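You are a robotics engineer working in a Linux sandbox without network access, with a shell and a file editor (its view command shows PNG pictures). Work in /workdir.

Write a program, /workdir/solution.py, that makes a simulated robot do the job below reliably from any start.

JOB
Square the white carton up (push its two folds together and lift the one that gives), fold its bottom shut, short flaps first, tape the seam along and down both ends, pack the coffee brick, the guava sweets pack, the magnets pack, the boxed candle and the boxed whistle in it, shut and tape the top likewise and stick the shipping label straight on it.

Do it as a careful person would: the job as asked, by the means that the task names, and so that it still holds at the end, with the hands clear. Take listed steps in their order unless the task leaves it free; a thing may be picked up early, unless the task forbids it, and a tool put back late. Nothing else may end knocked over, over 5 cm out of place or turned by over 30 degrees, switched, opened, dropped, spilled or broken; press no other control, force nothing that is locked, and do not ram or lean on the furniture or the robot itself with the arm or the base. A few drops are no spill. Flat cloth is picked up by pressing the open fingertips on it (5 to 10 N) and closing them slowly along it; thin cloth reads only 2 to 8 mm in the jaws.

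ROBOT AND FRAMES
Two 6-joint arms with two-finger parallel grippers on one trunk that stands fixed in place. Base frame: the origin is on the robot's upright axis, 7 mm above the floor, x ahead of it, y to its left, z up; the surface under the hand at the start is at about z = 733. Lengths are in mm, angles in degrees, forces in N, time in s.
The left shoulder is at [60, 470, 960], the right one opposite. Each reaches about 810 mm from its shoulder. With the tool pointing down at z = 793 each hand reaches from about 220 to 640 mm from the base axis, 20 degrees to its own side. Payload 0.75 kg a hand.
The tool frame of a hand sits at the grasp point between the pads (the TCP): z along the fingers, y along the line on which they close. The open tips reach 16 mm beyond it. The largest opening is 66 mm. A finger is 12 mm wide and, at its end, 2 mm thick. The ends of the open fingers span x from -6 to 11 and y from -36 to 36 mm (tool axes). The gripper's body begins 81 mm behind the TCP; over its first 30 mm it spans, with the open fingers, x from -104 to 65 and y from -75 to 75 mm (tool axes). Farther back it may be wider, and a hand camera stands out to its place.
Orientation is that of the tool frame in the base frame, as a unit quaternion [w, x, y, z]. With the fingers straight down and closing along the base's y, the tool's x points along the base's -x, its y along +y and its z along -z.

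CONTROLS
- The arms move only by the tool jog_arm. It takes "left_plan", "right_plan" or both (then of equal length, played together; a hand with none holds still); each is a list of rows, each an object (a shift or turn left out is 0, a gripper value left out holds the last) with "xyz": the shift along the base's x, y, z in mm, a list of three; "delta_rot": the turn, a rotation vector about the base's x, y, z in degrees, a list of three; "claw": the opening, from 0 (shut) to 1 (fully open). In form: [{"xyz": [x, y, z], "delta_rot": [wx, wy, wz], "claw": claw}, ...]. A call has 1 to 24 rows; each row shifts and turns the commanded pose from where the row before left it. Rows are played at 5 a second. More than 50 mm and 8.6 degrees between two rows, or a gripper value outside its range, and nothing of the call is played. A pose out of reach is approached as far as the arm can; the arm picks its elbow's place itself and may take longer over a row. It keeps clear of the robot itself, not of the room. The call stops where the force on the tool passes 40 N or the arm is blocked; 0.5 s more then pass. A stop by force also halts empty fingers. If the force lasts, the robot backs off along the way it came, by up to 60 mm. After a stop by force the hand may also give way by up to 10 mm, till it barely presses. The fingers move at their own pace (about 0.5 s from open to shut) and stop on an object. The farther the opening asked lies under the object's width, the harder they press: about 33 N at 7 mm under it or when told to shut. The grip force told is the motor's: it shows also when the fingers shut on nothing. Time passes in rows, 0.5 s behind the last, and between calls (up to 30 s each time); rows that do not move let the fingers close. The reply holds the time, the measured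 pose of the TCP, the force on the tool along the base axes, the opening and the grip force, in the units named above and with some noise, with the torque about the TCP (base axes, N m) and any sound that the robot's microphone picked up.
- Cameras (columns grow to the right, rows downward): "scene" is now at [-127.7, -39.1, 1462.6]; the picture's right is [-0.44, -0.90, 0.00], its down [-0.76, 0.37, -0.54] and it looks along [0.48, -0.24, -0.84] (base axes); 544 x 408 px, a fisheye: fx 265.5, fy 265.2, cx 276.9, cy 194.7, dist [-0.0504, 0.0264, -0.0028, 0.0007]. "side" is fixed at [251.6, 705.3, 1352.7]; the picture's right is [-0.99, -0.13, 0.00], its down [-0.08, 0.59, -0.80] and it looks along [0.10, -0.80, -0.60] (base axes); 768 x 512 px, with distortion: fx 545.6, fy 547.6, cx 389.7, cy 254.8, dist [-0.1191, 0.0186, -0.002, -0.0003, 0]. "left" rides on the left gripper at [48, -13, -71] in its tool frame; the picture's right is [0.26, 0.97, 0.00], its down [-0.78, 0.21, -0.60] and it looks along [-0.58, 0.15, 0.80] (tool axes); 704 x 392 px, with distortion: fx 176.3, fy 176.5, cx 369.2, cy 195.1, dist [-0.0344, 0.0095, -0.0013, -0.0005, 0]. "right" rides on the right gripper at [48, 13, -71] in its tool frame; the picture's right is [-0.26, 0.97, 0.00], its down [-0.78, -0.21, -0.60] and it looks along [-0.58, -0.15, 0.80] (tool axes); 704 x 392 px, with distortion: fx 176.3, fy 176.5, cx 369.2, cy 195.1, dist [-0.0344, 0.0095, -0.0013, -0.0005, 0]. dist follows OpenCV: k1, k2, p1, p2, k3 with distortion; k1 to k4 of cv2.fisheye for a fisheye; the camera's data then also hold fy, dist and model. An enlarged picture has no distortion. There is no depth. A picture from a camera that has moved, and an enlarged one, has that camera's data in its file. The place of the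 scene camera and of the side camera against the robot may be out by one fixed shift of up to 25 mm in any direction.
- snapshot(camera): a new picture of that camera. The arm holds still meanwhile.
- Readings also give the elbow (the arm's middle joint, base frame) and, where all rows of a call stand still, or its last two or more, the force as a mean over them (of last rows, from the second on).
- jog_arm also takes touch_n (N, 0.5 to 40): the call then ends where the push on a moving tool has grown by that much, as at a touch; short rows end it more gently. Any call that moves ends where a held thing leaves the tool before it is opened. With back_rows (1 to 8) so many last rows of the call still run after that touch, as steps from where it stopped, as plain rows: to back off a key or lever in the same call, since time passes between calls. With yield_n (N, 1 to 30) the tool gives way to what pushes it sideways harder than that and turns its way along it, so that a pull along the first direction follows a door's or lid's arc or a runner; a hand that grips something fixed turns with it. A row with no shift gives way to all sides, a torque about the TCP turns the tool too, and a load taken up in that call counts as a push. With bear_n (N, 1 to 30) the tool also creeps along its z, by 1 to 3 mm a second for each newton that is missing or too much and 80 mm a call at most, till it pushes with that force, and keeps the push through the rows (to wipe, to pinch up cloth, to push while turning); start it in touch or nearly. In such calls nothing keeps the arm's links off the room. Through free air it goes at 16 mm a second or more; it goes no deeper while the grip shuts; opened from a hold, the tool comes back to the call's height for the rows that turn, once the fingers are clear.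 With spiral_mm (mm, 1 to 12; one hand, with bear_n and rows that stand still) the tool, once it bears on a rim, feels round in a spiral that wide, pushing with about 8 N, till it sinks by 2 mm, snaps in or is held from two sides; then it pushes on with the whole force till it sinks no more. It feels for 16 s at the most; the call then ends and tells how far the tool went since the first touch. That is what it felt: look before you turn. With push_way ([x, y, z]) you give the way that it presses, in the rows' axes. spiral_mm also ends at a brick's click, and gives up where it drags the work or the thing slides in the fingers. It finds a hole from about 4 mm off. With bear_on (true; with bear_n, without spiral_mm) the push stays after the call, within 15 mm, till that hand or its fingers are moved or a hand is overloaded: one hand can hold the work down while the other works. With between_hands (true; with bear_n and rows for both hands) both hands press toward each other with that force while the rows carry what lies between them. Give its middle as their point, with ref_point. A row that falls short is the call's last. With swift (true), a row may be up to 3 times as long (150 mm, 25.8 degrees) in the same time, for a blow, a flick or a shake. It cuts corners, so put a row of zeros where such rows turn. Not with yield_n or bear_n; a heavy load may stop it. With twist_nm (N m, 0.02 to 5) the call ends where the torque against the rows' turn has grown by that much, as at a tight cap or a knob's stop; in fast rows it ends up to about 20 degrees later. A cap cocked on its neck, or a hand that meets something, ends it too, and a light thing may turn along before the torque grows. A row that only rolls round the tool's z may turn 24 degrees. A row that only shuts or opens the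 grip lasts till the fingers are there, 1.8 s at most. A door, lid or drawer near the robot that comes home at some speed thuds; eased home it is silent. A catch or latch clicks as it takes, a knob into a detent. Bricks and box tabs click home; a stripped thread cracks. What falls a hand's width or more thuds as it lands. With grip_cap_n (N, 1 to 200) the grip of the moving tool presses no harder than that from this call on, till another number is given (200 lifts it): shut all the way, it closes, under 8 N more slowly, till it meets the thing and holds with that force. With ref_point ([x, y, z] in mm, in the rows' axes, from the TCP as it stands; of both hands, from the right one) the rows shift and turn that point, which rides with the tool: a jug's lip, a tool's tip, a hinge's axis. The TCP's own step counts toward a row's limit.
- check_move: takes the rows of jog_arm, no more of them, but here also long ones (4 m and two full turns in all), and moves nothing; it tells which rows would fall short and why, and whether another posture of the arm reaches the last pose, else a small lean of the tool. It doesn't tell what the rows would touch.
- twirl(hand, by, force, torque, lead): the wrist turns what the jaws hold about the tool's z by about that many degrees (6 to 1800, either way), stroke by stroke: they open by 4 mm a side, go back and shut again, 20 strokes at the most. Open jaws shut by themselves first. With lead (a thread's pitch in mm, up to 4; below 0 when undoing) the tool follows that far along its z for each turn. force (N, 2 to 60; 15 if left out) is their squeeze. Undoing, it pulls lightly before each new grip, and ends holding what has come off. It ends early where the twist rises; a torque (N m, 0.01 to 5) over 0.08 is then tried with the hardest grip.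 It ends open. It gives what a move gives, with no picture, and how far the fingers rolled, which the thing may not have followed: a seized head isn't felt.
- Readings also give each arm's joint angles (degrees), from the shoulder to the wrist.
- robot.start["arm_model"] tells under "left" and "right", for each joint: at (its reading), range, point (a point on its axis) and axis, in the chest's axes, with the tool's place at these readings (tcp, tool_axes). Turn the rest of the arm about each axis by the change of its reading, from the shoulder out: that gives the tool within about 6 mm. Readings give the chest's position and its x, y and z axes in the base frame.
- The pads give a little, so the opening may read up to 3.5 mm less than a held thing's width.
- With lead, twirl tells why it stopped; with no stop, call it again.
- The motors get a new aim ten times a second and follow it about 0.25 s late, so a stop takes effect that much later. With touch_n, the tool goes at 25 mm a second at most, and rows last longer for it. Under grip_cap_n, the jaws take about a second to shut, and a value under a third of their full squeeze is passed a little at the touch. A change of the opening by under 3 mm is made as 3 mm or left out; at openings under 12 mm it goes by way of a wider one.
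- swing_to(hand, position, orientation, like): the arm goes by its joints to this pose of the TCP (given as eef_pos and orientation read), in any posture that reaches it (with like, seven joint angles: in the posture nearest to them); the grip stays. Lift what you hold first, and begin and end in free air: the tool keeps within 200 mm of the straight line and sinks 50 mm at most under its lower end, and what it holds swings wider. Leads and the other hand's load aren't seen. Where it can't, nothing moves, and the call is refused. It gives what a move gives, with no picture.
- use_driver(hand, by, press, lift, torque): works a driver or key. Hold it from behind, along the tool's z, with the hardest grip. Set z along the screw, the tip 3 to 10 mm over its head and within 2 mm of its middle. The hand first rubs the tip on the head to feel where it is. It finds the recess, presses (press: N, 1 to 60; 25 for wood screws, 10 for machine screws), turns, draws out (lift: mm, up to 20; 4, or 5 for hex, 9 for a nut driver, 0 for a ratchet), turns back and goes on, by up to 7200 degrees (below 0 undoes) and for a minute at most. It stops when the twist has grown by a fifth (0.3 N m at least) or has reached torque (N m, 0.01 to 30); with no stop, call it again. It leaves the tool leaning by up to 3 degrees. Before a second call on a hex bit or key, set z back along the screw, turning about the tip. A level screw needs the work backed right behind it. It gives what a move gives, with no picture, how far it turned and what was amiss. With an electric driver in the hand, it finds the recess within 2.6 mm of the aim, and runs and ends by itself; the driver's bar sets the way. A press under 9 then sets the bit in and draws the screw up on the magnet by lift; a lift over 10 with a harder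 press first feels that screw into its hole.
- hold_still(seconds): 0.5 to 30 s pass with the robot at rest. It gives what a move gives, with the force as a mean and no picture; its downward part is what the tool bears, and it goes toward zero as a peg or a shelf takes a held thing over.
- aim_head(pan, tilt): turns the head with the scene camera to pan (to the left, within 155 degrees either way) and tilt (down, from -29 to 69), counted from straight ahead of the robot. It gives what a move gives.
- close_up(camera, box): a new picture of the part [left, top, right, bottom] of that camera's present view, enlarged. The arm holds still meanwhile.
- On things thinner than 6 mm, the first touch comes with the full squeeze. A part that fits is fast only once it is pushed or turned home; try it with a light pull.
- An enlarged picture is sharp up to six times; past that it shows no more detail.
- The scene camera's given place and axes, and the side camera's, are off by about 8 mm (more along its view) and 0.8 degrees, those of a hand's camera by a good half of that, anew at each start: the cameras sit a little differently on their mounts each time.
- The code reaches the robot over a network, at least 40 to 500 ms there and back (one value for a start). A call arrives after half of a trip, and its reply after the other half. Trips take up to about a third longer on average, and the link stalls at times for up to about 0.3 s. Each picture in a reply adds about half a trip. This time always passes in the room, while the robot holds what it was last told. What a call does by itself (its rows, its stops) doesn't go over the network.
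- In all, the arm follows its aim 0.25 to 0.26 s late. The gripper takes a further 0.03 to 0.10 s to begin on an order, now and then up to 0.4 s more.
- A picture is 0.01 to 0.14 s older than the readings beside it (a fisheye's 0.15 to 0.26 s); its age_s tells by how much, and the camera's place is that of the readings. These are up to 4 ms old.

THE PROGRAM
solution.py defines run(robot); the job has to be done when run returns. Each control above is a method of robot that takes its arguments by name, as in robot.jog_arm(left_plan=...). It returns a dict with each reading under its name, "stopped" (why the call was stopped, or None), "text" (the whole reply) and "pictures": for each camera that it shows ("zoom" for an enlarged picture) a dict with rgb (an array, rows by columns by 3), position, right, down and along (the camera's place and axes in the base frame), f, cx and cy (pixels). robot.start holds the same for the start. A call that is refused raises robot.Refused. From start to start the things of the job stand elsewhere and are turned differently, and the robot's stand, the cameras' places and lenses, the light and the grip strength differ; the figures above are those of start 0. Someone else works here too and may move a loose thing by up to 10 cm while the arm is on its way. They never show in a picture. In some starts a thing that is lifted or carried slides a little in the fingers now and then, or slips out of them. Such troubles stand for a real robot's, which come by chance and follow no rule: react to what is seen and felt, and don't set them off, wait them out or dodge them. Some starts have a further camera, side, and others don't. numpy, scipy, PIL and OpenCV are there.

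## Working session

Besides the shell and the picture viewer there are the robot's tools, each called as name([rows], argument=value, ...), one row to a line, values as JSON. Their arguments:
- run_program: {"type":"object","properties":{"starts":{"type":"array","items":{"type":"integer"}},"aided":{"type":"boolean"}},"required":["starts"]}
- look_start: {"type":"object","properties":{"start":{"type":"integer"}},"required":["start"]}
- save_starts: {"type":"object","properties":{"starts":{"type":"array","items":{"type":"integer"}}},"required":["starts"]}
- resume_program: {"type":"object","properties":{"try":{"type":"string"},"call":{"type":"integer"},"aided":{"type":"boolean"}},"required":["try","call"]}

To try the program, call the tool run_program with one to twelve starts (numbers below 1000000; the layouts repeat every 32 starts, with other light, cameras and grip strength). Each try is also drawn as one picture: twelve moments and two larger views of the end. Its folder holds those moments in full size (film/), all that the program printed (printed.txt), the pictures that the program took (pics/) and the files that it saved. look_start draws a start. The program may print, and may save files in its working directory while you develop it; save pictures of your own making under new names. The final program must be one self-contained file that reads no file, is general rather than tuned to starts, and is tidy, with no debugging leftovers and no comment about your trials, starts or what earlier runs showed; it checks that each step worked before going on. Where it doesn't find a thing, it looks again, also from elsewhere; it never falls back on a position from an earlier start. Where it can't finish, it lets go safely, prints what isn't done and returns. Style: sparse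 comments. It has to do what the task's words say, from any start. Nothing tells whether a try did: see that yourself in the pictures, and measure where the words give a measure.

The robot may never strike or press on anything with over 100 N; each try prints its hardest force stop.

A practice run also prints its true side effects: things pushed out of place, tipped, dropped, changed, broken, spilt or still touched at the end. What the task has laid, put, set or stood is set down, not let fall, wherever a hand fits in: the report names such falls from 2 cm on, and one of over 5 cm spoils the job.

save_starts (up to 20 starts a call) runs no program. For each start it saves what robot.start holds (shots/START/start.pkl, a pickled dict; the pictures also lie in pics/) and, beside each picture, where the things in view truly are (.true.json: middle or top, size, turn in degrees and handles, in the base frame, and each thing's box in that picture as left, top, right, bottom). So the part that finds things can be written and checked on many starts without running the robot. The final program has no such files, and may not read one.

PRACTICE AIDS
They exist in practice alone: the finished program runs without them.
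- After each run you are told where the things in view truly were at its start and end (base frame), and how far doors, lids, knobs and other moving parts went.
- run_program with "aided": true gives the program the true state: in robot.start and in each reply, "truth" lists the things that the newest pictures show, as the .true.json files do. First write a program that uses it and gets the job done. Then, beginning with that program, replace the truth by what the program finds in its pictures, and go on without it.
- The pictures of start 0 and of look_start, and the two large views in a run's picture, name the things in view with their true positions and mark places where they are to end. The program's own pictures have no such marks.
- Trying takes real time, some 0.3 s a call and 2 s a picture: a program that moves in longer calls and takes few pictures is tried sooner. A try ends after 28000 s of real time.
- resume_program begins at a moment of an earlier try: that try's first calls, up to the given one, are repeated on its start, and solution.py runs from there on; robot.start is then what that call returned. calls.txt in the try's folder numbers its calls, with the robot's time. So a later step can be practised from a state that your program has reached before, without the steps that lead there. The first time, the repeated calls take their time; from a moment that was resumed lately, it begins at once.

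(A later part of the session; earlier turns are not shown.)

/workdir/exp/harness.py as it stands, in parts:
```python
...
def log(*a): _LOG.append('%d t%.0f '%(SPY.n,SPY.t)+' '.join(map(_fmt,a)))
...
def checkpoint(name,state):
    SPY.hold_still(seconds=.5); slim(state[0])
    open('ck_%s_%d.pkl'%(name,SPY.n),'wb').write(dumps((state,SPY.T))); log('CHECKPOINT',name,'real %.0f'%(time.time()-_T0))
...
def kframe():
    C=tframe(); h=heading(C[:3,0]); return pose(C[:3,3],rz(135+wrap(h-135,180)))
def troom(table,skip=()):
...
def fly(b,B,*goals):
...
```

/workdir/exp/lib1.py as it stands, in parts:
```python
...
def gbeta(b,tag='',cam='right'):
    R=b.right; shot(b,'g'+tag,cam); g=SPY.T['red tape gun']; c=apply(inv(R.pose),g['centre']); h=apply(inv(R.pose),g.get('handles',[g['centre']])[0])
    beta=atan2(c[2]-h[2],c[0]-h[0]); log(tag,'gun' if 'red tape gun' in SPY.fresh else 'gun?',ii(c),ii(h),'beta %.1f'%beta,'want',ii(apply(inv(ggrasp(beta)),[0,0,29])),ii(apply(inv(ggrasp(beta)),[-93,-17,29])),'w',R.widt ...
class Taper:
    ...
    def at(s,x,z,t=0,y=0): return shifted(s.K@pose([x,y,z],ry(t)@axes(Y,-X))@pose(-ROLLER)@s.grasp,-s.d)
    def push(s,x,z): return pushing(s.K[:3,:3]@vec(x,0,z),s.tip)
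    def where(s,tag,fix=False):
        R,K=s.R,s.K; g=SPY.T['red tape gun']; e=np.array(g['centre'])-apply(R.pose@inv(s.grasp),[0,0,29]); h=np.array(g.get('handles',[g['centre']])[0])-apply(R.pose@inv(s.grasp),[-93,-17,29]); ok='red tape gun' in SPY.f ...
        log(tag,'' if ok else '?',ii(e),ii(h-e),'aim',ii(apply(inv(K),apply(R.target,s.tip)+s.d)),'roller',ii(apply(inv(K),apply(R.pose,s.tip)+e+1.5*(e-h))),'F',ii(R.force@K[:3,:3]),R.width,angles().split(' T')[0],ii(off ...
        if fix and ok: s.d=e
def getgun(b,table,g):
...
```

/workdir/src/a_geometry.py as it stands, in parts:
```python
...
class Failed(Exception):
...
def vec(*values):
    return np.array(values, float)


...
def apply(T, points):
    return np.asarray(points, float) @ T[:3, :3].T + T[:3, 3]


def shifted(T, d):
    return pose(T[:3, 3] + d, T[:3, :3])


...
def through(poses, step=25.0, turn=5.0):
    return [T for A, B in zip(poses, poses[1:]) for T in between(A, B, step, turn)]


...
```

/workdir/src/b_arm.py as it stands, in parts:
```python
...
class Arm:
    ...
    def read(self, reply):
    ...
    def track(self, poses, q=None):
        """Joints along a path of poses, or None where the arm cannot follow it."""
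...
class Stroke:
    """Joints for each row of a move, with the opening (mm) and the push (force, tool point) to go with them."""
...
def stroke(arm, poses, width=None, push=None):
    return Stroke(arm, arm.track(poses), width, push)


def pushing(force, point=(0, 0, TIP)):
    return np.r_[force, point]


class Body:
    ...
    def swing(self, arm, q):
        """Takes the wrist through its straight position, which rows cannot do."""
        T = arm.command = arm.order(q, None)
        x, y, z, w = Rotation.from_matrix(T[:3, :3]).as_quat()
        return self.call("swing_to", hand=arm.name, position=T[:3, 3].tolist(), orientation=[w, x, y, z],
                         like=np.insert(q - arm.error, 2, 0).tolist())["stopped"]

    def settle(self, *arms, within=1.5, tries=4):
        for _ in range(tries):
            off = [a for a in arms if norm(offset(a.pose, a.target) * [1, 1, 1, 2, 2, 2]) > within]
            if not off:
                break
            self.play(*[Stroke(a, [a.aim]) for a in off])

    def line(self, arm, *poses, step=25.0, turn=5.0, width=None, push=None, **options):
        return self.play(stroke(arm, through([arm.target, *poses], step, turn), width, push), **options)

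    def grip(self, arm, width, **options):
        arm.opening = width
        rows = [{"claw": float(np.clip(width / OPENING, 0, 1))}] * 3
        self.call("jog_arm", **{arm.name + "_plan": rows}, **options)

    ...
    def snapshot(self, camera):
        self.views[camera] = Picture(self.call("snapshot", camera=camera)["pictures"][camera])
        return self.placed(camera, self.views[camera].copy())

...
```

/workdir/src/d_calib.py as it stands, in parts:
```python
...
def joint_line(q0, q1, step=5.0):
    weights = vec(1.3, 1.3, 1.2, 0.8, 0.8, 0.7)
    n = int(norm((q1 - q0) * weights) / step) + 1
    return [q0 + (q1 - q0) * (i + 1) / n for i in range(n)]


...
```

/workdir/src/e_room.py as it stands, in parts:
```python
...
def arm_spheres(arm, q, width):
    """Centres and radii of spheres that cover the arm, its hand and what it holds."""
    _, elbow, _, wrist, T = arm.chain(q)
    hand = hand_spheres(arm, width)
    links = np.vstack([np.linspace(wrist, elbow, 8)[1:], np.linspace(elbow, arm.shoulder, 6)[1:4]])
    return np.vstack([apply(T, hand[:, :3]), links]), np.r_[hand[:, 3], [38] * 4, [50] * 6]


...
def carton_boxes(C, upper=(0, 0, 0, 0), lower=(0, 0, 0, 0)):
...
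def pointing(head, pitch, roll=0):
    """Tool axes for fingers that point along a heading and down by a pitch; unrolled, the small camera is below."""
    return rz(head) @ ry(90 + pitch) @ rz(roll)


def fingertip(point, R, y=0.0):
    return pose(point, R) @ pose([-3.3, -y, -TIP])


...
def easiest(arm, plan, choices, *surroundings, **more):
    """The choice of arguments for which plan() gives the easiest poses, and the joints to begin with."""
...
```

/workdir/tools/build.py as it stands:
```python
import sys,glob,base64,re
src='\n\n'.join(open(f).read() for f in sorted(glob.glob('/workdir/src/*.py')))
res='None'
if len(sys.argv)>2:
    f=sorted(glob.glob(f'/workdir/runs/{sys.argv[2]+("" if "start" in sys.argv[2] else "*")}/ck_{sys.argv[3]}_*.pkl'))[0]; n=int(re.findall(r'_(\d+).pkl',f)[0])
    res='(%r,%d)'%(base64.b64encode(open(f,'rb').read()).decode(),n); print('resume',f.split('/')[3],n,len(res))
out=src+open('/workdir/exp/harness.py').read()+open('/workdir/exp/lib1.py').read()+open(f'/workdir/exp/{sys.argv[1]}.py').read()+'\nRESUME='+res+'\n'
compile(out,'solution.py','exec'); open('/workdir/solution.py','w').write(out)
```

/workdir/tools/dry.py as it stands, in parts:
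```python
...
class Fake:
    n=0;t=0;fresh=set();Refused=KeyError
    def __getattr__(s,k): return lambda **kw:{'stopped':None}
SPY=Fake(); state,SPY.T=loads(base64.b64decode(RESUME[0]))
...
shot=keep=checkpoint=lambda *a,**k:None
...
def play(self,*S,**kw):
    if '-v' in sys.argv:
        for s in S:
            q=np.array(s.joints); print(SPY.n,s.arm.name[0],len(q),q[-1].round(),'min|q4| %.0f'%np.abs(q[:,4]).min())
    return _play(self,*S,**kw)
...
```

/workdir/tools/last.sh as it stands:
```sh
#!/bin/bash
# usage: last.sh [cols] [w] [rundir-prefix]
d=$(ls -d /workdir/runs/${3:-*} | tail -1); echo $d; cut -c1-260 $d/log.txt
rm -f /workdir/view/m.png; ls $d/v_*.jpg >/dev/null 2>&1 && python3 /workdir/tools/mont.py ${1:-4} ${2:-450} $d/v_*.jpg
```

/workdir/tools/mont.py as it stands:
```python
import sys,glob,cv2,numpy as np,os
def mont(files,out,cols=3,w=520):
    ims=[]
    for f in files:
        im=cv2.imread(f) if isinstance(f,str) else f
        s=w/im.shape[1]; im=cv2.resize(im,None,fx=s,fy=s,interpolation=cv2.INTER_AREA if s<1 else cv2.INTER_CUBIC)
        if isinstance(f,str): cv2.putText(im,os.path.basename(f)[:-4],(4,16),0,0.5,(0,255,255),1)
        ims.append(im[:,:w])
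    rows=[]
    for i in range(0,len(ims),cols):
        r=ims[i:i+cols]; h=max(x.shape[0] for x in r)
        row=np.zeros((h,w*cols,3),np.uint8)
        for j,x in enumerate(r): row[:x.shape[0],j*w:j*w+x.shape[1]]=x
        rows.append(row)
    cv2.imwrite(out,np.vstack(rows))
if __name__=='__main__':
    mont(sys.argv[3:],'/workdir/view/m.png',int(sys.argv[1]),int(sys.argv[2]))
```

resume_program(try="051_start22", call=69, aided=true)

```text
start 22: the program ran to its end; ended at 311 s after 59 calls; force stops 0; side effects: order carton back bottom is still touched; order carton front bottom is still touched; order gun is still touched; picture: runs/066_start22/film.png
truly, at the start (base frame, mm): white carton middle [428.0, -30.0, 738.0], turned -93.0 degrees; coffee brick middle [273.0, 204.0, 754.0], turned -102.0 degrees; white carton inside top [383.0, -27.0, 824.0], turned -93.0 degrees; guava sweets pack middle [392.0, 288.0, 751.0], turned 140.0 degrees; magnets pack middle [436.0, 171.0, 748.0], turned 114.0 degrees; boxed candle middle [539.0, 291.0, 755.0], turned -97.0 degrees; boxed whistle middle [613.0, 75.0, 753.0], turned -148.0 degrees; shipping label middle [666.0, -241.0, 811.0], turned -82.0 degrees; white carton back wall middle [420.0, -199.0, 747.0], turned to 178.0 degrees (shut 90.0, open 0.0); white carton back bottom flap middle [326.0, -195.0, 747.0], turned to 0.0 degrees (shut 90.0, open 0.0); white carton back top flap middle [514.0, -204.0, 747.0], turned to 0.0 degrees (shut 90.0, open 0.0); white carton front bottom flap middle [334.0, -25.0, 738.0], turned to 0.0 degrees (shut 90.0, open 0.0); white carton left wall middle [430.0, 6.0, 744.0], turned to 2.0 degrees (shut 90.0, open 0.0); white carton left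 bottom flap middle [340.0, 10.0, 744.0], turned to 0.0 degrees (shut 90.0, open 0.0); white carton front top flap middle [522.0, -34.0, 738.0], turned to 0.0 degrees (shut 90.0, open 0.0); white carton left top flap middle [519.0, 1.0, 744.0], turned to 0.0 degrees (shut 90.0, open 0.0)
truly, at the end (base frame, mm): white carton middle [302.0, -137.0, 872.0], turned -70.0 degrees; coffee brick middle [273.0, 204.0, 754.0], turned -102.0 degrees; white carton inside top [384.0, -108.0, 917.0], turned -70.0 degrees; guava sweets pack middle [392.0, 288.0, 751.0], turned 140.0 degrees; magnets pack middle [436.0, 171.0, 748.0], turned 114.0 degrees; boxed candle middle [539.0, 291.0, 755.0], turned -97.0 degrees; boxed whistle middle [623.0, 80.0, 753.0], turned -139.0 degrees; shipping label middle [666.0, -241.0, 811.0], turned -82.0 degrees; white carton left bottom flap middle [357.0, -37.0, 919.0], turned to 90.0 degrees (shut 90.0, open 0.0); white carton front bottom flap middle [343.0, -123.0, 923.0], turned to 89.9 degrees (shut 90.0, open 0.0); white carton back bottom flap middle [427.0, -99.0, 923.0], turned to 90.3 degrees (shut 90.0, open 0.0); red tape gun middle [596.0, -386.0, 976.0], turned 55.0 degrees; white carton left wall middle [343.0, 4.0, 872.0], turned to 87.7 degrees (shut 90.0, open 0.0); white carton back wall middle [468.0, -84.0, 872.0], turned to 92.3 degrees (shut 90.0, open 0.0); white carton right bottom flap middle [413.0, -184.0, 919.0], turned to 90.0 degrees (shut 90.0, open 0.0); white carton left top flap middle [343.0, 4.0, 782.0], turned to 0.1 degrees (shut 90.0, open 0.0)
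truly, parts that move: white carton back wall turns from 90 (shut) to 0 (open) degrees: 178 at the start, 90.3 to 178 on the way, 92.3 at the end; white carton back bottom flap turns from 90 (shut) to 0 (open) degrees: 0 at the start, -1.2 to 90.3 on the way, 90.3 at the end; white carton back top flap turns from 90 (shut) to 0 (open) degrees: 0 at the start, -0.1 to 1 on the way, -0.1 at the end; white carton front bottom flap turns from 90 (shut) to 0 (open) degrees: 0 at the start, -2.3 to 89.9 on the way, 89.9 at the end; white carton left wall turns from 90 (shut) to 0 (open) degrees: 2 at the start, 2 to 89.7 on the way, 87.7 at the end; white carton left bottom flap turns from 90 (shut) to 0 (open) degrees: 0 at the start, 0 to 91.7 on the way, 90 at the end; white carton front top flap turns from 90 (shut) to 0 (open) degrees: 0 at the start, -1 to 1 on the way, -1 at the end; white carton left top flap turns from 90 (shut) to 0 (open) degrees: 0 at the start, 0 to 0.1 on the way, 0.1 at the end
Refused: it found no way there; nothing moved
```

```bash
cd /workdir && tools/last.sh 3 450
```

```text
/workdir/runs/066_start22
77 t178 touch W84 B[44 0 -2? 0] T[0 0 1? 0] (452 -50 825) h76 z(0 89 -1) e (1 1 1) (0 0 0) F (-5 4 2) (-4 -3 4)
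78 t179 squeeze W90 B[44 0 -2? 0] T[0 0 1? 0?] (450 -54 825) h77 z(0 90 0) e (-3 -4 0) (0 1 0) F (-4 11 2) (-5 -8 2)
79 t185 0 W89  [-4. -4.  1.  1.  0. -0.] [128.  28.   6.] [-118.   33.   -1.] [1. 2. 7.] [-4. -5. -4.]
80 t189 23 W90  [-1. -3.  4.  2.  0. -1.] [128.  29.   8.] [-118.   35.   -2.] [11. -1. -1.] [-7. -5. -3.]
82 t192 free W85 B[44 0 -2? 0] T[0 0 1? 0?] (384 -113 872) h112 z(0 0 -90) e (-1 0 -3) (0 1 0) F (2 -3 -5) (-6 0 3)
91 t214 pinched W85 B[44 0 -2 0] T[0? 0 1? 0?] (5 1 0 -1) e (2 1 -1) (0 1 0) F (0 4 1) (1 0 3) 2.50
92 t219 right W87 B[44 128 0 -1] T[0? 0 1? 0] (2 6 0 0) e (1 0 -1) (-1 1 5) F (-1 3 0) (1 3 7) 2.30
93 t222 over W88 B[44 105 0 -1] T[0 0? 1? 0?] (1 5 0 -1) e (1 0 -1) (0 -2 0) F (-1 5 1) (2 0 3) 2.30
94 t226 left W88 B[92 100 0 -1] T[0? 0? 1? 1] (2 6 0 -1) e (2 1 -1) (4 1 12) F (0 5 -1) (1 -2 10) 2.30
95 t229 near W88 B[92 100 30 0] T[0? 0? 1? 1] (2 5 0 -1) e (-1 -1 3) (4 1 12) F (-3 4 2) (3 -1 11) 3.00
97 t232 out W88 B[88 82 31 0] T[0 0? 1? 1?] (1 4 1 -1) e (-1 -1 3) (0 0 -1) F (-2 4 4) (0 0 -5) 2.80
98 t234 near W88 B[89 87 66 0] T[0 0? 1? 1?] (-1 2 0 -1) e (0 -1 3) (0 0 -1) F (-2 5 3) (-1 0 -3) 2.80
103 t247 R pinched W88 B[89 88 67 1] T[0 0? 1? 1?] (-3 2 1 -1) e (-1 -1 2) (0 0 1) F (-4 4 3) (-2 -2 3) 2.50
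104 t251 far W88 B[89 89 68 69] T[0? 0 1? 1?] (-3 2 0 -1) e (-2 -2 1) (1 0 2) F (-2 3 2) (2 -1 6) 2.50
107 t257 L off W88 B[89 89 38 69] T[0? 0 1? 1?] (-4 3 0 -1) e (-3 -1 0) (0 1 1) F (3 -6 -4) (1 1 3) 20.50
113 t273 L on W88 B[89 89 61 69] T[0? 0 1? 0?] (-3 3 0 -2) e (-2 -3 6) (0 0 1) F (-2 0 7) (2 0 5) 66.00
115 t277 R off W88 B[89 89 61 67] T[0? 0 1? 0?] (-2 2 0 -2) e (0 -3 7) (-2 1 -1) F (0 -1 7) (-6 1 1) 66.00
116 t279 shut W88 B[90 90 90 90] T[0 0? 1? 0?] (0 2 0 -2) e (-2 1 0) (-2 1 -1) F (0 -1 22) (-7 0 2) 65.10
118 t281 CHECKPOINT shut real 141
127 t310 
 line 1057, in main|beta,P=getgun(b,table,g); checkpoint('gun',(b,table,beta,P))|
 line 1048, in getgun|fly(b,troom(table,['red tape gun']),(R,vec(10,0,125,0,-35,0),None)); gbeta(b,'level')|
 line 914, in fly|r=travel(b,B,*G)|
 line 740, in travel|stopped = bend * s.arm.aim[4] < 0 and body.swing(s.arm, s.joints[rows[0]])|
 line 339, in swing|return self.call("swing_to", hand=arm.name, position=T[:3, 3].tolist(), orientation=[w, x, y, z],|like=np.insert(q - arm.error, 2, 0).tolist())["stopped"]|
 line 294, in call|reply = getattr(self.robot, control)(**arguments)|
127 t310 END real 181
```

View /workdir/view/m.png

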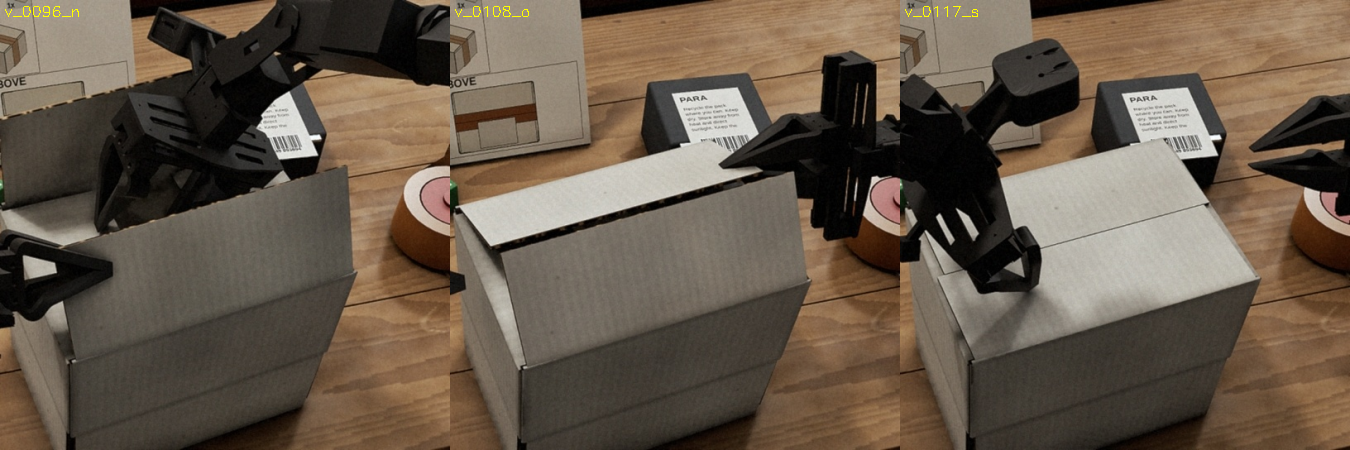

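```bash
cd /workdir && python3 - <<'E'
s=open('exp/lib1.py').read()
i=s.index("    fly(b,troom(table,['red tape gun']),(R,vec(10,0,125")
s=s[:i]+'''    fly(b,troom(table,['red tape gun']),(R,vec(5,-28,103,0,15,0),None)); gbeta(b,'level')
    for cap in (15,8,5): b.grip(R,0,grip_cap_n=cap); gbeta(b,'cap%d'%cap); log(SPY.last.get('right_gripper_force'))
    b.play(Stroke(R,joint_line(R.aim,vec(5,-28,93,0,15,0),2))); gbeta(b,'up')
    b.grip(R,0,grip_cap_n=200); b.play(Stroke(R,joint_line(R.aim,vec(5,-28,103,0,15,0))))
    try: b.swing(R,vec(5,-15,120,0,-15,0))
    except SPY.Refused as e: log('refused',e)
    return gbeta(b,'tight'),P
'''
open('exp/lib1.py','w').write(s)
E
cat > exp/e30.py <<'E'
def main(robot,st):
    b,table=st[:2]; L,R=b.arms; g=SPY.T['red tape gun']
    beta,P=getgun(b,table,g); checkpoint('gun',(b,table,beta,P))
E
python3 tools/build.py e30 066_start22 shut && python3 tools/dry.py -v | tail -22
```

```text
resume 066_start22 118 27584
0 r 16 [  1.  30.  98. -49. -17.  74.] min|q4| 17
3 r 10 [  0.  24.  98.   0.  57. 165.] min|q4| 18
4 r 6 [  0.  35. 101.  -0.  44. 165.] min|q4| 44
6 r 25 [  0.  14.  74.   0.  92. 165.] min|q4| 46
8 r 24 [  5. -28. 103.   0.  15.   0.] min|q4| 15
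  File "solution.py", line 1057, in main
    beta,P=getgun(b,table,g); checkpoint('gun',(b,table,beta,P))
  File "solution.py", line 1049, in getgun
    for cap in (15,8,5): b.grip(R,0,grip_cap_n=cap); gbeta(b,'cap%d'%cap); log(SPY.last.get('right_gripper_force'))
AttributeError: 'function' object has no attribute 'get'

['10 t0 level gun? (565 -15 73) (565 -39 -19) beta 90.0 want (18 -17 51) (18 0 -42) w 0 e (0 0 0 0 0 0) F (-7 0 2)', '11 t0 cap15 gun? (565 -15 73) (565 -39 -19) beta 90.0 want (18 -17 51) (18 0 -42) w 0 e (0 0 0 0 0 0) F (-7 0 2)']
```

resume_program(try="066_start22", call=118, aided=true)

```text
start 22: the program crashed; ended at 281 s after 0 calls; force stops 0; side effects: order carton back bottom is still touched; order carton front bottom is still touched; picture: runs/067_start22/film.png
truly, at the start (base frame, mm): white carton middle [428.0, -30.0, 738.0], turned -93.0 degrees; coffee brick middle [273.0, 204.0, 754.0], turned -102.0 degrees; white carton inside top [383.0, -27.0, 824.0], turned -93.0 degrees; guava sweets pack middle [392.0, 288.0, 751.0], turned 140.0 degrees; magnets pack middle [436.0, 171.0, 748.0], turned 114.0 degrees; boxed candle middle [539.0, 291.0, 755.0], turned -97.0 degrees; boxed whistle middle [613.0, 75.0, 753.0], turned -148.0 degrees; shipping label middle [666.0, -241.0, 811.0], turned -82.0 degrees; white carton back wall middle [420.0, -199.0, 747.0], turned to 178.0 degrees (shut 90.0, open 0.0); white carton back bottom flap middle [326.0, -195.0, 747.0], turned to 0.0 degrees (shut 90.0, open 0.0); white carton back top flap middle [514.0, -204.0, 747.0], turned to 0.0 degrees (shut 90.0, open 0.0); white carton front bottom flap middle [334.0, -25.0, 738.0], turned to 0.0 degrees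 (shut 90.0, open 0.0); white carton left wall middle [430.0, 6.0, 744.0], turned to 2.0 degrees (shut 90.0, open 0.0); white carton left bottom flap middle [340.0, 10.0, 744.0], turned to 0.0 degrees (shut 90.0, open 0.0); white carton front top flap middle [522.0, -34.0, 738.0], turned to 0.0 degrees (shut 90.0, open 0.0); white carton left top flap middle [519.0, 1.0, 744.0], turned to 0.0 degrees (shut 90.0, open 0.0)
truly, at the end (base frame, mm): white carton middle [302.0, -137.0, 872.0], turned -70.0 degrees; coffee brick middle [273.0, 204.0, 754.0], turned -102.0 degrees; white carton inside top [383.0, -108.0, 917.0], turned -70.0 degrees; guava sweets pack middle [392.0, 288.0, 751.0], turned 140.0 degrees; magnets pack middle [436.0, 171.0, 748.0], turned 114.0 degrees; boxed candle middle [539.0, 291.0, 755.0], turned -97.0 degrees; boxed whistle middle [623.0, 80.0, 753.0], turned -139.0 degrees; shipping label middle [666.0, -241.0, 811.0], turned -82.0 degrees; white carton left bottom flap middle [356.0, -37.0, 919.0], turned to 90.0 degrees (shut 90.0, open 0.0); white carton front bottom flap middle [342.0, -123.0, 923.0], turned to 89.7 degrees (shut 90.0, open 0.0); white carton back bottom flap middle [426.0, -99.0, 923.0], turned to 90.3 degrees (shut 90.0, open 0.0); white carton left wall middle [343.0, 4.0, 872.0], turned to 87.7 degrees (shut 90.0, open 0.0); white carton right wall middle [426.0, -225.0, 872.0], turned to 87.7 degrees (shut 90.0, open 0.0); white carton right bottom flap middle [413.0, -184.0, 919.0], turned to 90.0 degrees (shut 90.0, open 0.0); white carton back wall middle [467.0, -84.0, 872.0], turned to 92.3 degrees (shut 90.0, open 0.0); white carton left top flap middle [343.0, 4.0, 782.0], turned to 0.1 degrees (shut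 90.0, open 0.0)
truly, parts that move: white carton back wall turns from 90 (shut) to 0 (open) degrees: 178 at the start, 90.3 to 178 on the way, 92.3 at the end; white carton back bottom flap turns from 90 (shut) to 0 (open) degrees: 0 at the start, -1.2 to 90.3 on the way, 90.3 at the end; white carton back top flap turns from 90 (shut) to 0 (open) degrees: 0 at the start, -0.1 to 1 on the way, -0.1 at the end; white carton front bottom flap turns from 90 (shut) to 0 (open) degrees: 0 at the start, -2.3 to 89.7 on the way, 89.7 at the end; white carton left wall turns from 90 (shut) to 0 (open) degrees: 2 at the start, 2 to 89.7 on the way, 87.7 at the end; white carton left bottom flap turns from 90 (shut) to 0 (open) degrees: 0 at the start, 0 to 91.7 on the way, 90 at the end; white carton front top flap turns from 90 (shut) to 0 (open) degrees: 0 at the start, 0 to 1 on the way, 1 at the end; white carton left top flap turns from 90 (shut) to 0 (open) degrees: 0 at the start, 0 to 0.1 on the way, 0.1 at the end
Traceback (most recent call last):
  File "solution.py", line 3
    (
    ^
SyntaxError: '(' was never closed
```

```bash
cd /workdir && tools/last.sh 3 450
```

```text
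/workdir/runs/067_start22cut: /workdir/runs/067_start22/log.txt: No such file or directory
```

```bash
cd /workdir && sed -i 's/n=0;t=0;fresh=set()/last={"text":""};n=0;t=0;fresh=set()/' tools/dry.py; python3 tools/build.py e30 066_start22 shut && python3 tools/dry.py
```

```text
resume 066_start22 118 27584
dry ok
 17
 calls
```

resume_program(try="066_start22", call=118, aided=true)

```text
start 22: the program ran to its end; ended at 329 s after 24 calls; force stops 0; side effects: order carton back bottom is still touched; order carton front bottom is still touched; order gun is still touched; picture: runs/068_start22/film.png
truly, at the start (base frame, mm): white carton middle [428.0, -30.0, 738.0], turned -93.0 degrees; coffee brick middle [273.0, 204.0, 754.0], turned -102.0 degrees; white carton inside top [383.0, -27.0, 824.0], turned -93.0 degrees; guava sweets pack middle [392.0, 288.0, 751.0], turned 140.0 degrees; magnets pack middle [436.0, 171.0, 748.0], turned 114.0 degrees; boxed candle middle [539.0, 291.0, 755.0], turned -97.0 degrees; boxed whistle middle [613.0, 75.0, 753.0], turned -148.0 degrees; shipping label middle [666.0, -241.0, 811.0], turned -82.0 degrees; white carton back wall middle [420.0, -199.0, 747.0], turned to 178.0 degrees (shut 90.0, open 0.0); white carton back bottom flap middle [326.0, -195.0, 747.0], turned to 0.0 degrees (shut 90.0, open 0.0); white carton back top flap middle [514.0, -204.0, 747.0], turned to 0.0 degrees (shut 90.0, open 0.0); white carton front bottom flap middle [334.0, -25.0, 738.0], turned to 0.0 degrees (shut 90.0, open 0.0); white carton left wall middle [430.0, 6.0, 744.0], turned to 2.0 degrees (shut 90.0, open 0.0); white carton left bottom flap middle [340.0, 10.0, 744.0], turned to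 0.0 degrees (shut 90.0, open 0.0); white carton front top flap middle [522.0, -34.0, 738.0], turned to 0.0 degrees (shut 90.0, open 0.0); white carton left top flap middle [519.0, 1.0, 744.0], turned to 0.0 degrees (shut 90.0, open 0.0)
truly, at the end (base frame, mm): white carton middle [302.0, -137.0, 872.0], turned -70.0 degrees; coffee brick middle [273.0, 204.0, 754.0], turned -102.0 degrees; white carton inside top [384.0, -108.0, 917.0], turned -70.0 degrees; guava sweets pack middle [392.0, 288.0, 751.0], turned 140.0 degrees; magnets pack middle [436.0, 171.0, 748.0], turned 114.0 degrees; boxed candle middle [539.0, 291.0, 755.0], turned -97.0 degrees; boxed whistle middle [623.0, 80.0, 753.0], turned -139.0 degrees; shipping label middle [666.0, -241.0, 811.0], turned -82.0 degrees; white carton left bottom flap middle [357.0, -37.0, 919.0], turned to 90.0 degrees (shut 90.0, open 0.0); white carton front bottom flap middle [343.0, -123.0, 923.0], turned to 90.0 degrees (shut 90.0, open 0.0); white carton back bottom flap middle [427.0, -99.0, 923.0], turned to 90.3 degrees (shut 90.0, open 0.0); red tape gun middle [522.0, -452.0, 1128.0], turned 5.0 degrees; white carton left wall middle [344.0, 4.0, 872.0], turned to 87.7 degrees (shut 90.0, open 0.0); white carton back wall middle [468.0, -84.0, 872.0], turned to 92.3 degrees (shut 90.0, open 0.0); white carton right bottom flap middle [413.0, -184.0, 919.0], turned to 90.0 degrees (shut 90.0, open 0.0); white carton left top flap middle [344.0, 4.0, 782.0], turned to 0.1 degrees (shut 90.0, open 0.0)
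truly, parts that move: white carton back wall turns from 90 (shut) to 0 (open) degrees: 178 at the start, 92.3 to 178 on the way, 92.3 at the end; white carton back bottom flap turns from 90 (shut) to 0 (open) degrees: 0 at the start, 0 to 90.3 on the way, 90.3 at the end; white carton back top flap turns from 90 (shut) to 0 (open) degrees: 0 at the start, 0 to 0 on the way, 0 at the end; white carton front bottom flap turns from 90 (shut) to 0 (open) degrees: 0 at the start, 0 to 90 on the way, 90 at the end; white carton left wall turns from 90 (shut) to 0 (open) degrees: 2 at the start, 2 to 87.7 on the way, 87.7 at the end; white carton left bottom flap turns from 90 (shut) to 0 (open) degrees: 0 at the start, 0 to 90 on the way, 90 at the end; white carton front top flap turns from 90 (shut) to 0 (open) degrees: 0 at the start, -1 to 0 on the way, -1 at the end; white carton left top flap turns from 90 (shut) to 0 (open) degrees: 0 at the start, 0 to 0.1 on the way, 0.1 at the end
```

```bash
cd /workdir && tools/last.sh 3 450
```

```text
/workdir/runs/068_start22
129 t313 level gun (53 -25 32) (-11 -7 -36) beta 46.4 want (44 -17 29) (-20 0 -39) w 21.60 e (-2 1 3 0 -1 0) F (5 0 0)
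131 t315 cap15 gun (62 -25 0) (-30 -8 -18) beta 11.4 want (49 -17 2) (-42 0 -17) w 21.90 e (-2 1 4 0 -1 0) F (4 -1 1)
131 t315 None
133 t317 cap8 gun (62 -25 0) (-29 -8 -18) beta 11.4 want (49 -17 2) (-42 0 -17) w 21.90 e (-2 1 4 0 -1 0) F (5 -1 -1)
133 t317 None
135 t319 cap5 gun (62 -25 0) (-30 -7 -18) beta 11.3 want (49 -17 1) (-42 0 -17) w 21.90 e (-2 3 4 0 -1 1) F (5 1 -1)
135 t319 None
137 t322 up gun (60 -24 -8) (-32 -7 -13) beta 3.4 want (48 -17 -5) (-45 0 -10) w 22.10 e (-5 0 5 0 -1 0) F (0 0 -8)
141 t327 tight gun (63 -24 -9) (-31 -8 -14) beta 2.9 want (48 -17 -5) (-45 0 -10) w 21.60 e (0 2 3 0 0 0) F (1 1 -1)
142 t329 CHECKPOINT gun real 72
142 t329 END real 72
```

```bash
cd /workdir; cat > exp/e29.py <<'E'
def main(robot,st):
    b,table,beta,P=st; L,R=b.arms
    b.snapshot('scene'); T=Taper(b,beta); K=T.K; at=T.at; end=apply(K,[110,0,0]); t=-20; t2=52
    fly(b,troom(table,['red tape gun']),(R,[at(-165,-55,t),at(-136,-55,t),at(-136,12,t),at(-80,12,5),at(100,12,10),at(138,12,t2),at(138,-55,t2)],None))
    b.line(R,at(-148,-55,t)); b.settle(R); T.where('near',1)
    b.line(R,at(-136,-55,t),step=4,learn=False); b.play(stroke(R,[at(-136,-55,t)]*2,push=T.push(8,0))); T.where('pressed')
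    b.line(R,at(-136,2,t),step=4,push=T.push(8,0)); T.where('edge')
    b.line(R,at(-137,17,t),at(-118,16,t+8),step=5,learn=False); T.where('over')
    b.line(R,at(-115,12,t+8),at(-80,12,5),at(-50,12,5),step=5,push=T.push(0,-7)); T.where('top'); shot(b,'p','scene',K[:3,3],400)
    b.line(L,shifted(L.target,K[:3,:3]@vec(40,0,50))); T.where('L up')
    lb=lambda x,hd,p,roll,z=0: K@fingertip([x,-62,z],pointing(hd,p,roll))
    Q=R.track(through([at(-50,12,5),at(100,12,10),at(138,12,t2),at(138,-55,t2),at(145,-55,25)],40,14))
    B=troom(table,['red tape gun','carton'])
    c,q=easiest(L,lambda *c:[lb(*c,30),lb(*c)],[(100,),(115,130),(20,35),(-40,0)],B,0,others=[arm_spheres(R,q,22) for q in Q],touching=carton_boxes(kframe(),[90]*4))
    fly(b,troom(table,['red tape gun']),(L,q,0)); b.line(L,lb(*c),step=6,learn=False); b.play(stroke(L,[lb(*c)]*2,push=pushing(-10*Z))); T.where('L on')
    b.line(R,at(100,12,10),at(126,12,30),step=7,push=T.push(0,-7)); T.where('top')
    shot(b,'p','scene',K[:3,3],400); checkpoint('edge',st)
    b.line(R,at(139,10,t2),at(137,-4,t2),step=5,learn=False); T.where('round')
    for z in (-20,-35,-55): b.line(R,at(136,z,t2),step=4,push=T.push(-8,0)); T.where('wall')
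    shot(b,'p','side',end,250); checkpoint('wall',st)
    b.line(R,at(138,-55,32),turn=2,push=T.push(-8,0)); T.where('cut'); shot(b,'p','side',end,250)
    b.line(R,at(165,-45,25),step=4,learn=False); T.where('off'); shot(b,'p','side',end,250)
    b.line(R,at(175,40,10),step=6,learn=False); T.where('off'); shot(b,'p','side',end,250)
E
python3 tools/build.py e29 068_start22 gun && python3 tools/dry.py -v
```

```text
resume 068_start22 142 28280
0 r 8 [ 12.  -6. 140. -13. -42.  29.] min|q4| 19
1 r 1 [ 16.  -7. 140.  -7. -41.  25.] min|q4| 41
2 r 4 [ 19.  -7. 140.  -2. -41.  22.] min|q4| 41
3 r 2 [ 19.  -7. 140.  -2. -41.  22.] min|q4| 41
4 r 15 [ 19. -15. 135.  -3. -27.  23.] min|q4| 27
5 r 13 [ 30. -17. 131.  24. -23. -10.] min|q4| 23
6 r 28 [ 55.  -8. 121.  65. -39. -62.] min|q4| 24
8 l 3 [ 58.  21.  80.   7.  47. -14.] min|q4| 45
9 l 20 [ 33.  45.  64.  72.  81. -67.] min|q4| 52
10 l 6 [ 33.  48.  65.  72.  80. -71.] min|q4| 80
11 l 2 [ 33.  48.  65.  72.  80. -71.] min|q4| 80
12 r 38 [  81.   29.   71.   87.  -62. -110.] min|q4| 40
14 r 21 [  84.   48.   48.   89.  -67. -136.] min|q4| 63
15 r 5 [  84.   49.   50.   88.  -67. -133.] min|q4| 67
16 r 4 [  84.   49.   52.   87.  -67. -131.] min|q4| 67
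17 r 6 [  84.   50.   53.   86.  -67. -128.] min|q4| 67
18 r 11 [  82.   36.   73.   83.  -64. -102.] min|q4| 64
19 r 5 [ 82.  36.  70.  85. -64. -99.] min|q4| 64
20 r 17 [ 79.  24.  72.  90. -60. -95.] min|q4| 60
dry ok
 21
 calls
 9 t0 easiest left (100, 130, 20, -40) 7.70 (33 45 64 72 81 -67)
```

resume_program(try="068_start22", call=142, aided=true)

```text
start 22: the program ran to its end; ended at 400 s after 31 calls; force stops 0; side effects: order carton is still touched; order gun is still touched; picture: runs/069_start22/film.png
truly, at the start (base frame, mm): white carton middle [428.0, -30.0, 738.0], turned -93.0 degrees; coffee brick middle [273.0, 204.0, 754.0], turned -102.0 degrees; white carton inside top [383.0, -27.0, 824.0], turned -93.0 degrees; guava sweets pack middle [392.0, 288.0, 751.0], turned 140.0 degrees; magnets pack middle [436.0, 171.0, 748.0], turned 114.0 degrees; boxed candle middle [539.0, 291.0, 755.0], turned -97.0 degrees; boxed whistle middle [613.0, 75.0, 753.0], turned -148.0 degrees; shipping label middle [666.0, -241.0, 811.0], turned -82.0 degrees; white carton back wall middle [420.0, -199.0, 747.0], turned to 178.0 degrees (shut 90.0, open 0.0); white carton back bottom flap middle [326.0, -195.0, 747.0], turned to 0.0 degrees (shut 90.0, open 0.0); white carton back top flap middle [514.0, -204.0, 747.0], turned to 0.0 degrees (shut 90.0, open 0.0); white carton front bottom flap middle [334.0, -25.0, 738.0], turned to 0.0 degrees (shut 90.0, open 0.0); white carton left wall middle [430.0, 6.0, 744.0], turned to 2.0 degrees (shut 90.0, open 0.0); white carton left bottom flap middle [340.0, 10.0, 744.0], turned to 0.0 degrees (shut 90.0, open 0.0); white carton front top flap middle [522.0, -34.0, 738.0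], turned to 0.0 degrees (shut 90.0, open 0.0); white carton left top flap middle [519.0, 1.0, 744.0], turned to 0.0 degrees (shut 90.0, open 0.0)
truly, at the end (base frame, mm): white carton middle [206.0, 147.0, 872.0], turned -75.0 degrees; coffee brick middle [231.0, 364.0, 754.0], turned -99.0 degrees; guava sweets pack middle [394.0, 292.0, 751.0], turned 135.0 degrees; boxed candle middle [539.0, 291.0, 755.0], turned -97.0 degrees; boxed whistle middle [623.0, 80.0, 753.0], turned -139.0 degrees; shipping label middle [666.0, -241.0, 811.0], turned -82.0 degrees; red tape gun middle [347.0, 21.0, 1092.0], turned -58.0 degrees; white carton right wall middle [322.0, 52.0, 872.0], turned to 89.9 degrees (shut 90.0, open 0.0); white carton right bottom flap middle [311.0, 93.0, 921.0], turned to 87.4 degrees (shut 90.0, open 0.0); white carton right top flap middle [322.0, 52.0, 782.0], turned to 0.1 degrees (shut 90.0, open 0.0); white carton back wall middle [374.0, 192.0, 872.0], turned to 90.1 degrees (shut 90.0, open 0.0); white carton back bottom flap middle [342.0, 183.0, 950.0], turned to 50.9 degrees (shut 90.0, open 0.0); white carton back top flap middle [374.0, 191.0, 778.0], turned to 0.9 degrees (shut 90.0, open 0.0); white carton front bottom flap middle [239.0, 156.0, 950.0], turned to 51.4 degrees (shut 90.0, open 0.0); white carton left bottom flap middle [270.0, 246.0, 921.0], turned to 87.4 degrees (shut 90.0, open 0.0); white carton front top flap middle [206.0, 147.0, 778.0], turned to -0.7 degrees (shut 90.0, open 0.0)
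truly, parts that move: white carton back wall turns from 90 (shut) to 0 (open) degrees: 178 at the start, 87.9 to 178 on the way, 90.1 at the end; white carton back bottom flap turns from 90 (shut) to 0 (open) degrees: 0 at the start, 0 to 90.3 on the way, 50.9 at the end; white carton back top flap turns from 90 (shut) to 0 (open) degrees: 0 at the start, 0 to 0.9 on the way, 0.9 at the end; white carton front bottom flap turns from 90 (shut) to 0 (open) degrees: 0 at the start, 0 to 90 on the way, 51.4 at the end; white carton left wall turns from 90 (shut) to 0 (open) degrees: 2 at the start, 2 to 87.7 on the way, 87.7 at the end; white carton left bottom flap turns from 90 (shut) to 0 (open) degrees: 0 at the start, 0 to 90 on the way, 87.4 at the end; white carton front top flap turns from 90 (shut) to 0 (open) degrees: 0 at the start, -1 to 0 on the way, -0.7 at the end; white carton left top flap turns from 90 (shut) to 0 (open) degrees: 0 at the start, 0 to 0.1 on the way, 0.1 at the end
```

```bash
cd /workdir && tools/last.sh 3 480
```

```text
/workdir/runs/069_start22
145 t333 near  (-3 -2 -13) (-1 -1 0) aim (-148 0 -55) roller (-142 -4 -53) F (-1 -5 -7) 21.60 W88 B[90 90 90 90] (0 0 0 0)
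147 t336 pressed  (-2 -5 -13) (-3 2 1) aim (-136 0 -55) roller (-135 -2 -54) F (-5 -4 -4) 21.90 W88 B[90 90 90 90] (0 0 0 0)
148 t340 edge  (-1 -6 -14) (-4 4 1) aim (-136 0 2) roller (-134 -4 4) F (-4 0 -6) 22.10 W88 B[90 90 90 90] (0 0 0 0)
149 t344 over  (-1 -5 -15) (-3 1 1) aim (-118 0 16) roller (-124 -6 15) F (-2 0 -8) 21.60 W88 B[90 90 90 90] (0 0 0 0)
150 t349 TEXT ['heard: rip, rip']
151 t351 TEXT ['heard: rip']
151 t351 top  (6 -21 -9) (-8 19 -10) aim (-50 0 12) roller (-124 -3 20) F (-8 4 -1) 25.10 W88 B[90 90 90 90] (0 0 0 0)
153 t354 TEXT ['heard: rip']
153 t354 L up  (5 -8 -21) (-5 -1 1) aim (-50 0 12) roller (-59 -9 -12) F (-4 3 -4) 21.60 W88 B[89 89 53 53] (-26 78 0 1)
153 t354 easiest left (100, 130, 20, -40) 6.63 (33 45 64 72 81 -67)
153 t354 TIGHT left 2.15 box [  4.  240.   86.5] sphere 1 [ 32.8  45.3  63.6  71.8  81.3 -67.1]
157 t365 L on  (5 -8 -21) (-5 -1 1) aim (-50 0 12) roller (-59 -9 -12) F (-2 3 -5) 21.60 W88 B[89 89 53 55] (-46 70 0 3)
159 t374 top  (17 -23 -16) (-10 5 -7) aim (126 0 12) roller (74 -27 16) F (-13 3 0) 23.00 W92 B[89 89 52 67] (-94 181 29 2)
161 t376 CHECKPOINT edge real 74
162 t382 round  (16 -27 -7) (-4 2 -8) aim (137 0 -4) roller (86 -20 45) F (1 -2 6) 22.80 W92 B[89 89 52 78] (-100 211 40 -2)
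163 t384 wall  (14 -29 -3) (-1 3 -11) aim (136 0 -20) roller (64 -20 41) F (-2 0 8) 23.20 W92 B[90 89 52 82] (-99 207 38 -2)
164 t385 wall  (15 -27 -20) (-3 -2 4) aim (136 0 -35) roller (81 -23 -39) F (1 -1 -1) 22.10 W89 B[88 89 52 68] (-99 253 0 -8)
165 t387 wall  (14 -27 -19) (-1 -2 3) aim (136 0 -55) roller (84 -20 -51) F (2 -2 1) 21.90 W89 B[89 89 53 80] (-99 253 0 -8)
167 t389 CHECKPOINT wall real 98
168 t392 cut  (12 -21 -24) (-3 -1 1) aim (138 0 -55) roller (89 -18 -71) F (10 -5 -5) 21.60 W89 B[88 88 52 53] (-99 256 0 -8)
170 t395 off  (12 -16 -27) (-3 -2 1) aim (165 0 -45) roller (146 -14 -65) F (4 -1 -7) 21.60 W90 B[88? 88 52 53] (-95 284 7 -4)
172 t400 off  (8 -10 -29) (-2 -2 1) aim (175 0 40) roller (165 -13 17) F (0 1 -8) 21.60 W90 B[88? 87 51 51] (-95 280 0 -5)
173 t400 END real 118
```

View /workdir/view/m.png

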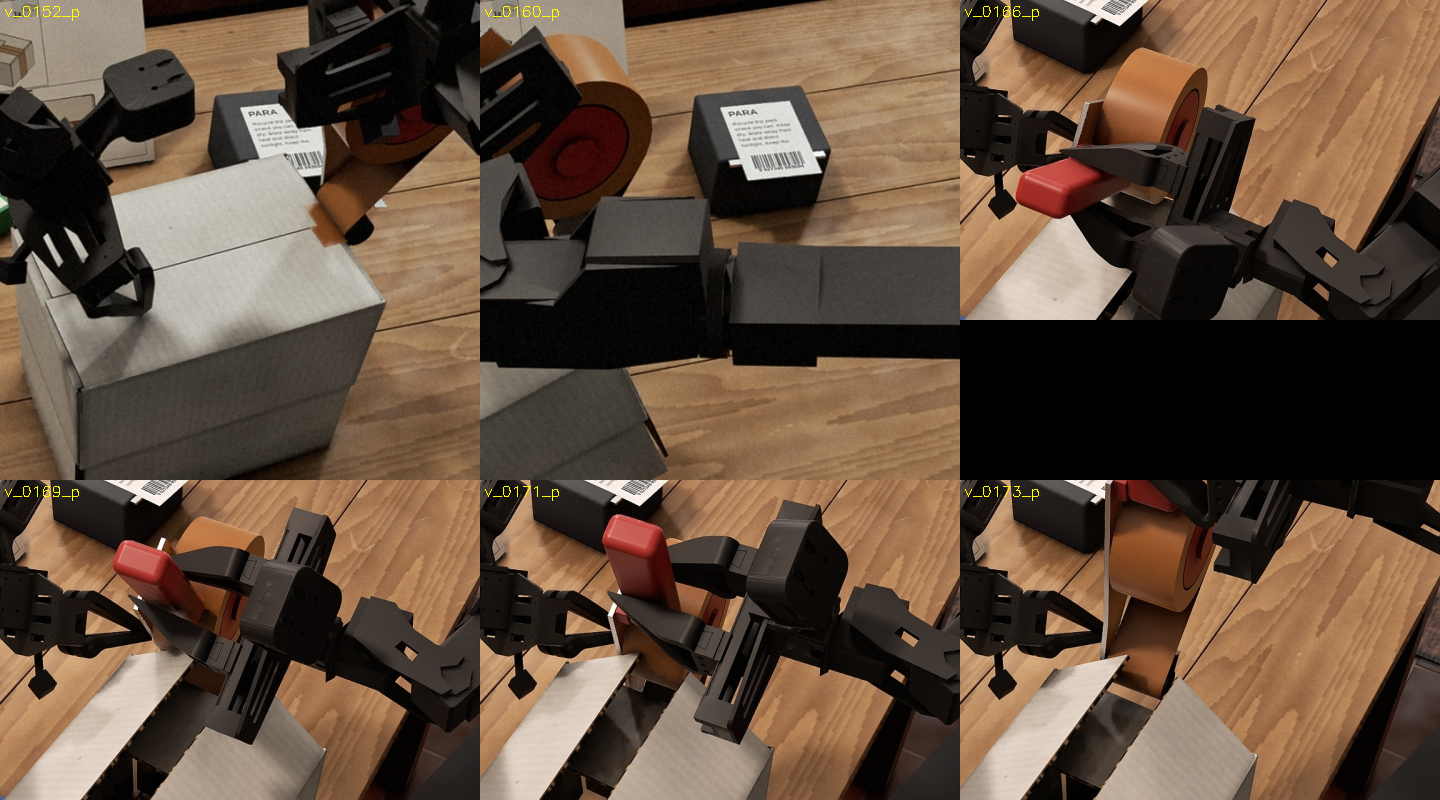

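```bash
cd /workdir && python3 - <<'E'
s=open('exp/e29.py').read()
i=s.index("    b.line(R,at(-136,-55,t),step=4"); j=s.index("    b.line(L,shifted")
s=s[:i]+'''    b.line(R,at(-136,-55,t),step=4,learn=False); b.line(R,at(-121,-55,t),step=4,push=T.push(8,0)); T.where('pressed')
    for z in (-35,-15): b.line(R,at(-121,z,t),step=4,push=T.push(8,0)); T.where('wall')
    b.line(R,at(-138,-8,t),at(-138,22,t+10),at(-108,20,12),step=6,learn=False); T.where('over')
    b.line(R,at(-108,12,12),step=3,learn=False); b.play(stroke(R,[at(-108,12,12)]*2,push=T.push(0,-7))); T.where('down')
    b.line(R,at(-40,12,8),step=5,push=T.push(0,-7)); T.where('top'); shot(b,'p','scene',K[:3,3],400); checkpoint('half',st)
'''+s[j:].replace("T.where('L up')","T.where('L up')\n    if SPY.fresh and SPY.T['front bottom flap']['now']<80: raise Failed('sprang')").replace("at(136,z,t2),step=4","at(122,z,t2),step=4").replace("at(138,-55,32)","at(126,-55,32)")
open('exp/e29.py','w').write(s)
E
python3 tools/build.py e29 068_start22 gun && python3 tools/dry.py
```

```text
resume 068_start22 142 28280
dry ok
 24
 calls
 12 t0 easiest left (100, 130, 20, -40) 7.70 (33 45 64 72 81 -67)
```

resume_program(try="068_start22", call=142, aided=true)

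```text
start 22: the program ran to its end; ended at 408 s after 38 calls; force stops 0; side effects: order carton back bottom is still touched; order gun is still touched; picture: runs/070_start22/film.png
truly, at the start (base frame, mm): white carton middle [428.0, -30.0, 738.0], turned -93.0 degrees; coffee brick middle [273.0, 204.0, 754.0], turned -102.0 degrees; white carton inside top [383.0, -27.0, 824.0], turned -93.0 degrees; guava sweets pack middle [392.0, 288.0, 751.0], turned 140.0 degrees; magnets pack middle [436.0, 171.0, 748.0], turned 114.0 degrees; boxed candle middle [539.0, 291.0, 755.0], turned -97.0 degrees; boxed whistle middle [613.0, 75.0, 753.0], turned -148.0 degrees; shipping label middle [666.0, -241.0, 811.0], turned -82.0 degrees; white carton back wall middle [420.0, -199.0, 747.0], turned to 178.0 degrees (shut 90.0, open 0.0); white carton back bottom flap middle [326.0, -195.0, 747.0], turned to 0.0 degrees (shut 90.0, open 0.0); white carton back top flap middle [514.0, -204.0, 747.0], turned to 0.0 degrees (shut 90.0, open 0.0); white carton front bottom flap middle [334.0, -25.0, 738.0], turned to 0.0 degrees (shut 90.0, open 0.0); white carton left wall middle [430.0, 6.0, 744.0], turned to 2.0 degrees (shut 90.0, open 0.0); white carton left bottom flap middle [340.0, 10.0, 744.0], turned to 0.0 degrees (shut 90.0, open 0.0); white carton front top flap middle [522.0, -34.0, 738.0], turned to 0.0 degrees (shut 90.0, open 0.0); white carton left top flap middle [519.0, 1.0, 744.0], turned to 0.0 degrees (shut 90.0, open 0.0)
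truly, at the end (base frame, mm): white carton middle [241.0, 50.0, 872.0], turned -68.0 degrees; coffee brick middle [260.0, 248.0, 754.0], turned -101.0 degrees; white carton inside top [321.0, 83.0, 917.0], turned -68.0 degrees; guava sweets pack middle [392.0, 288.0, 751.0], turned 140.0 degrees; boxed candle middle [539.0, 291.0, 755.0], turned -97.0 degrees; boxed whistle middle [623.0, 80.0, 753.0], turned -139.0 degrees; shipping label middle [666.0, -241.0, 811.0], turned -82.0 degrees; white carton right bottom flap middle [353.0, 8.0, 919.0], turned to 90.0 degrees (shut 90.0, open 0.0); white carton right wall middle [368.0, -33.0, 872.0], turned to 87.7 degrees (shut 90.0, open 0.0); red tape gun middle [347.0, 21.0, 1095.0], turned -77.0 degrees; white carton back bottom flap middle [364.0, 93.0, 923.0], turned to 90.3 degrees (shut 90.0, open 0.0); white carton back wall middle [404.0, 109.0, 872.0], turned to 92.3 degrees (shut 90.0, open 0.0); white carton front bottom flap middle [281.0, 66.0, 923.0], turned to 89.9 degrees (shut 90.0, open 0.0); white carton right top flap middle [368.0, -33.0, 782.0], turned to -0.0 degrees (shut 90.0, open 0.0); white carton left bottom flap middle [291.0, 152.0, 919.0], turned to 90.0 degrees (shut 90.0, open 0.0); white carton left wall middle [277.0, 193.0, 872.0], turned to 87.7 degrees (shut 90.0, open 0.0)
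truly, parts that move: white carton back wall turns from 90 (shut) to 0 (open) degrees: 178 at the start, 92.3 to 178 on the way, 92.3 at the end; white carton back bottom flap turns from 90 (shut) to 0 (open) degrees: 0 at the start, 0 to 90.3 on the way, 90.3 at the end; white carton back top flap turns from 90 (shut) to 0 (open) degrees: 0 at the start, 0 to 0 on the way, 0 at the end; white carton front bottom flap turns from 90 (shut) to 0 (open) degrees: 0 at the start, 0 to 90 on the way, 89.9 at the end; white carton left wall turns from 90 (shut) to 0 (open) degrees: 2 at the start, 2 to 87.7 on the way, 87.7 at the end; white carton left bottom flap turns from 90 (shut) to 0 (open) degrees: 0 at the start, 0 to 90 on the way, 90 at the end; white carton front top flap turns from 90 (shut) to 0 (open) degrees: 0 at the start, 0 to 0 on the way, 0 at the end; white carton left top flap turns from 90 (shut) to 0 (open) degrees: 0 at the start, 0 to 0.1 on the way, 0.1 at the end
```

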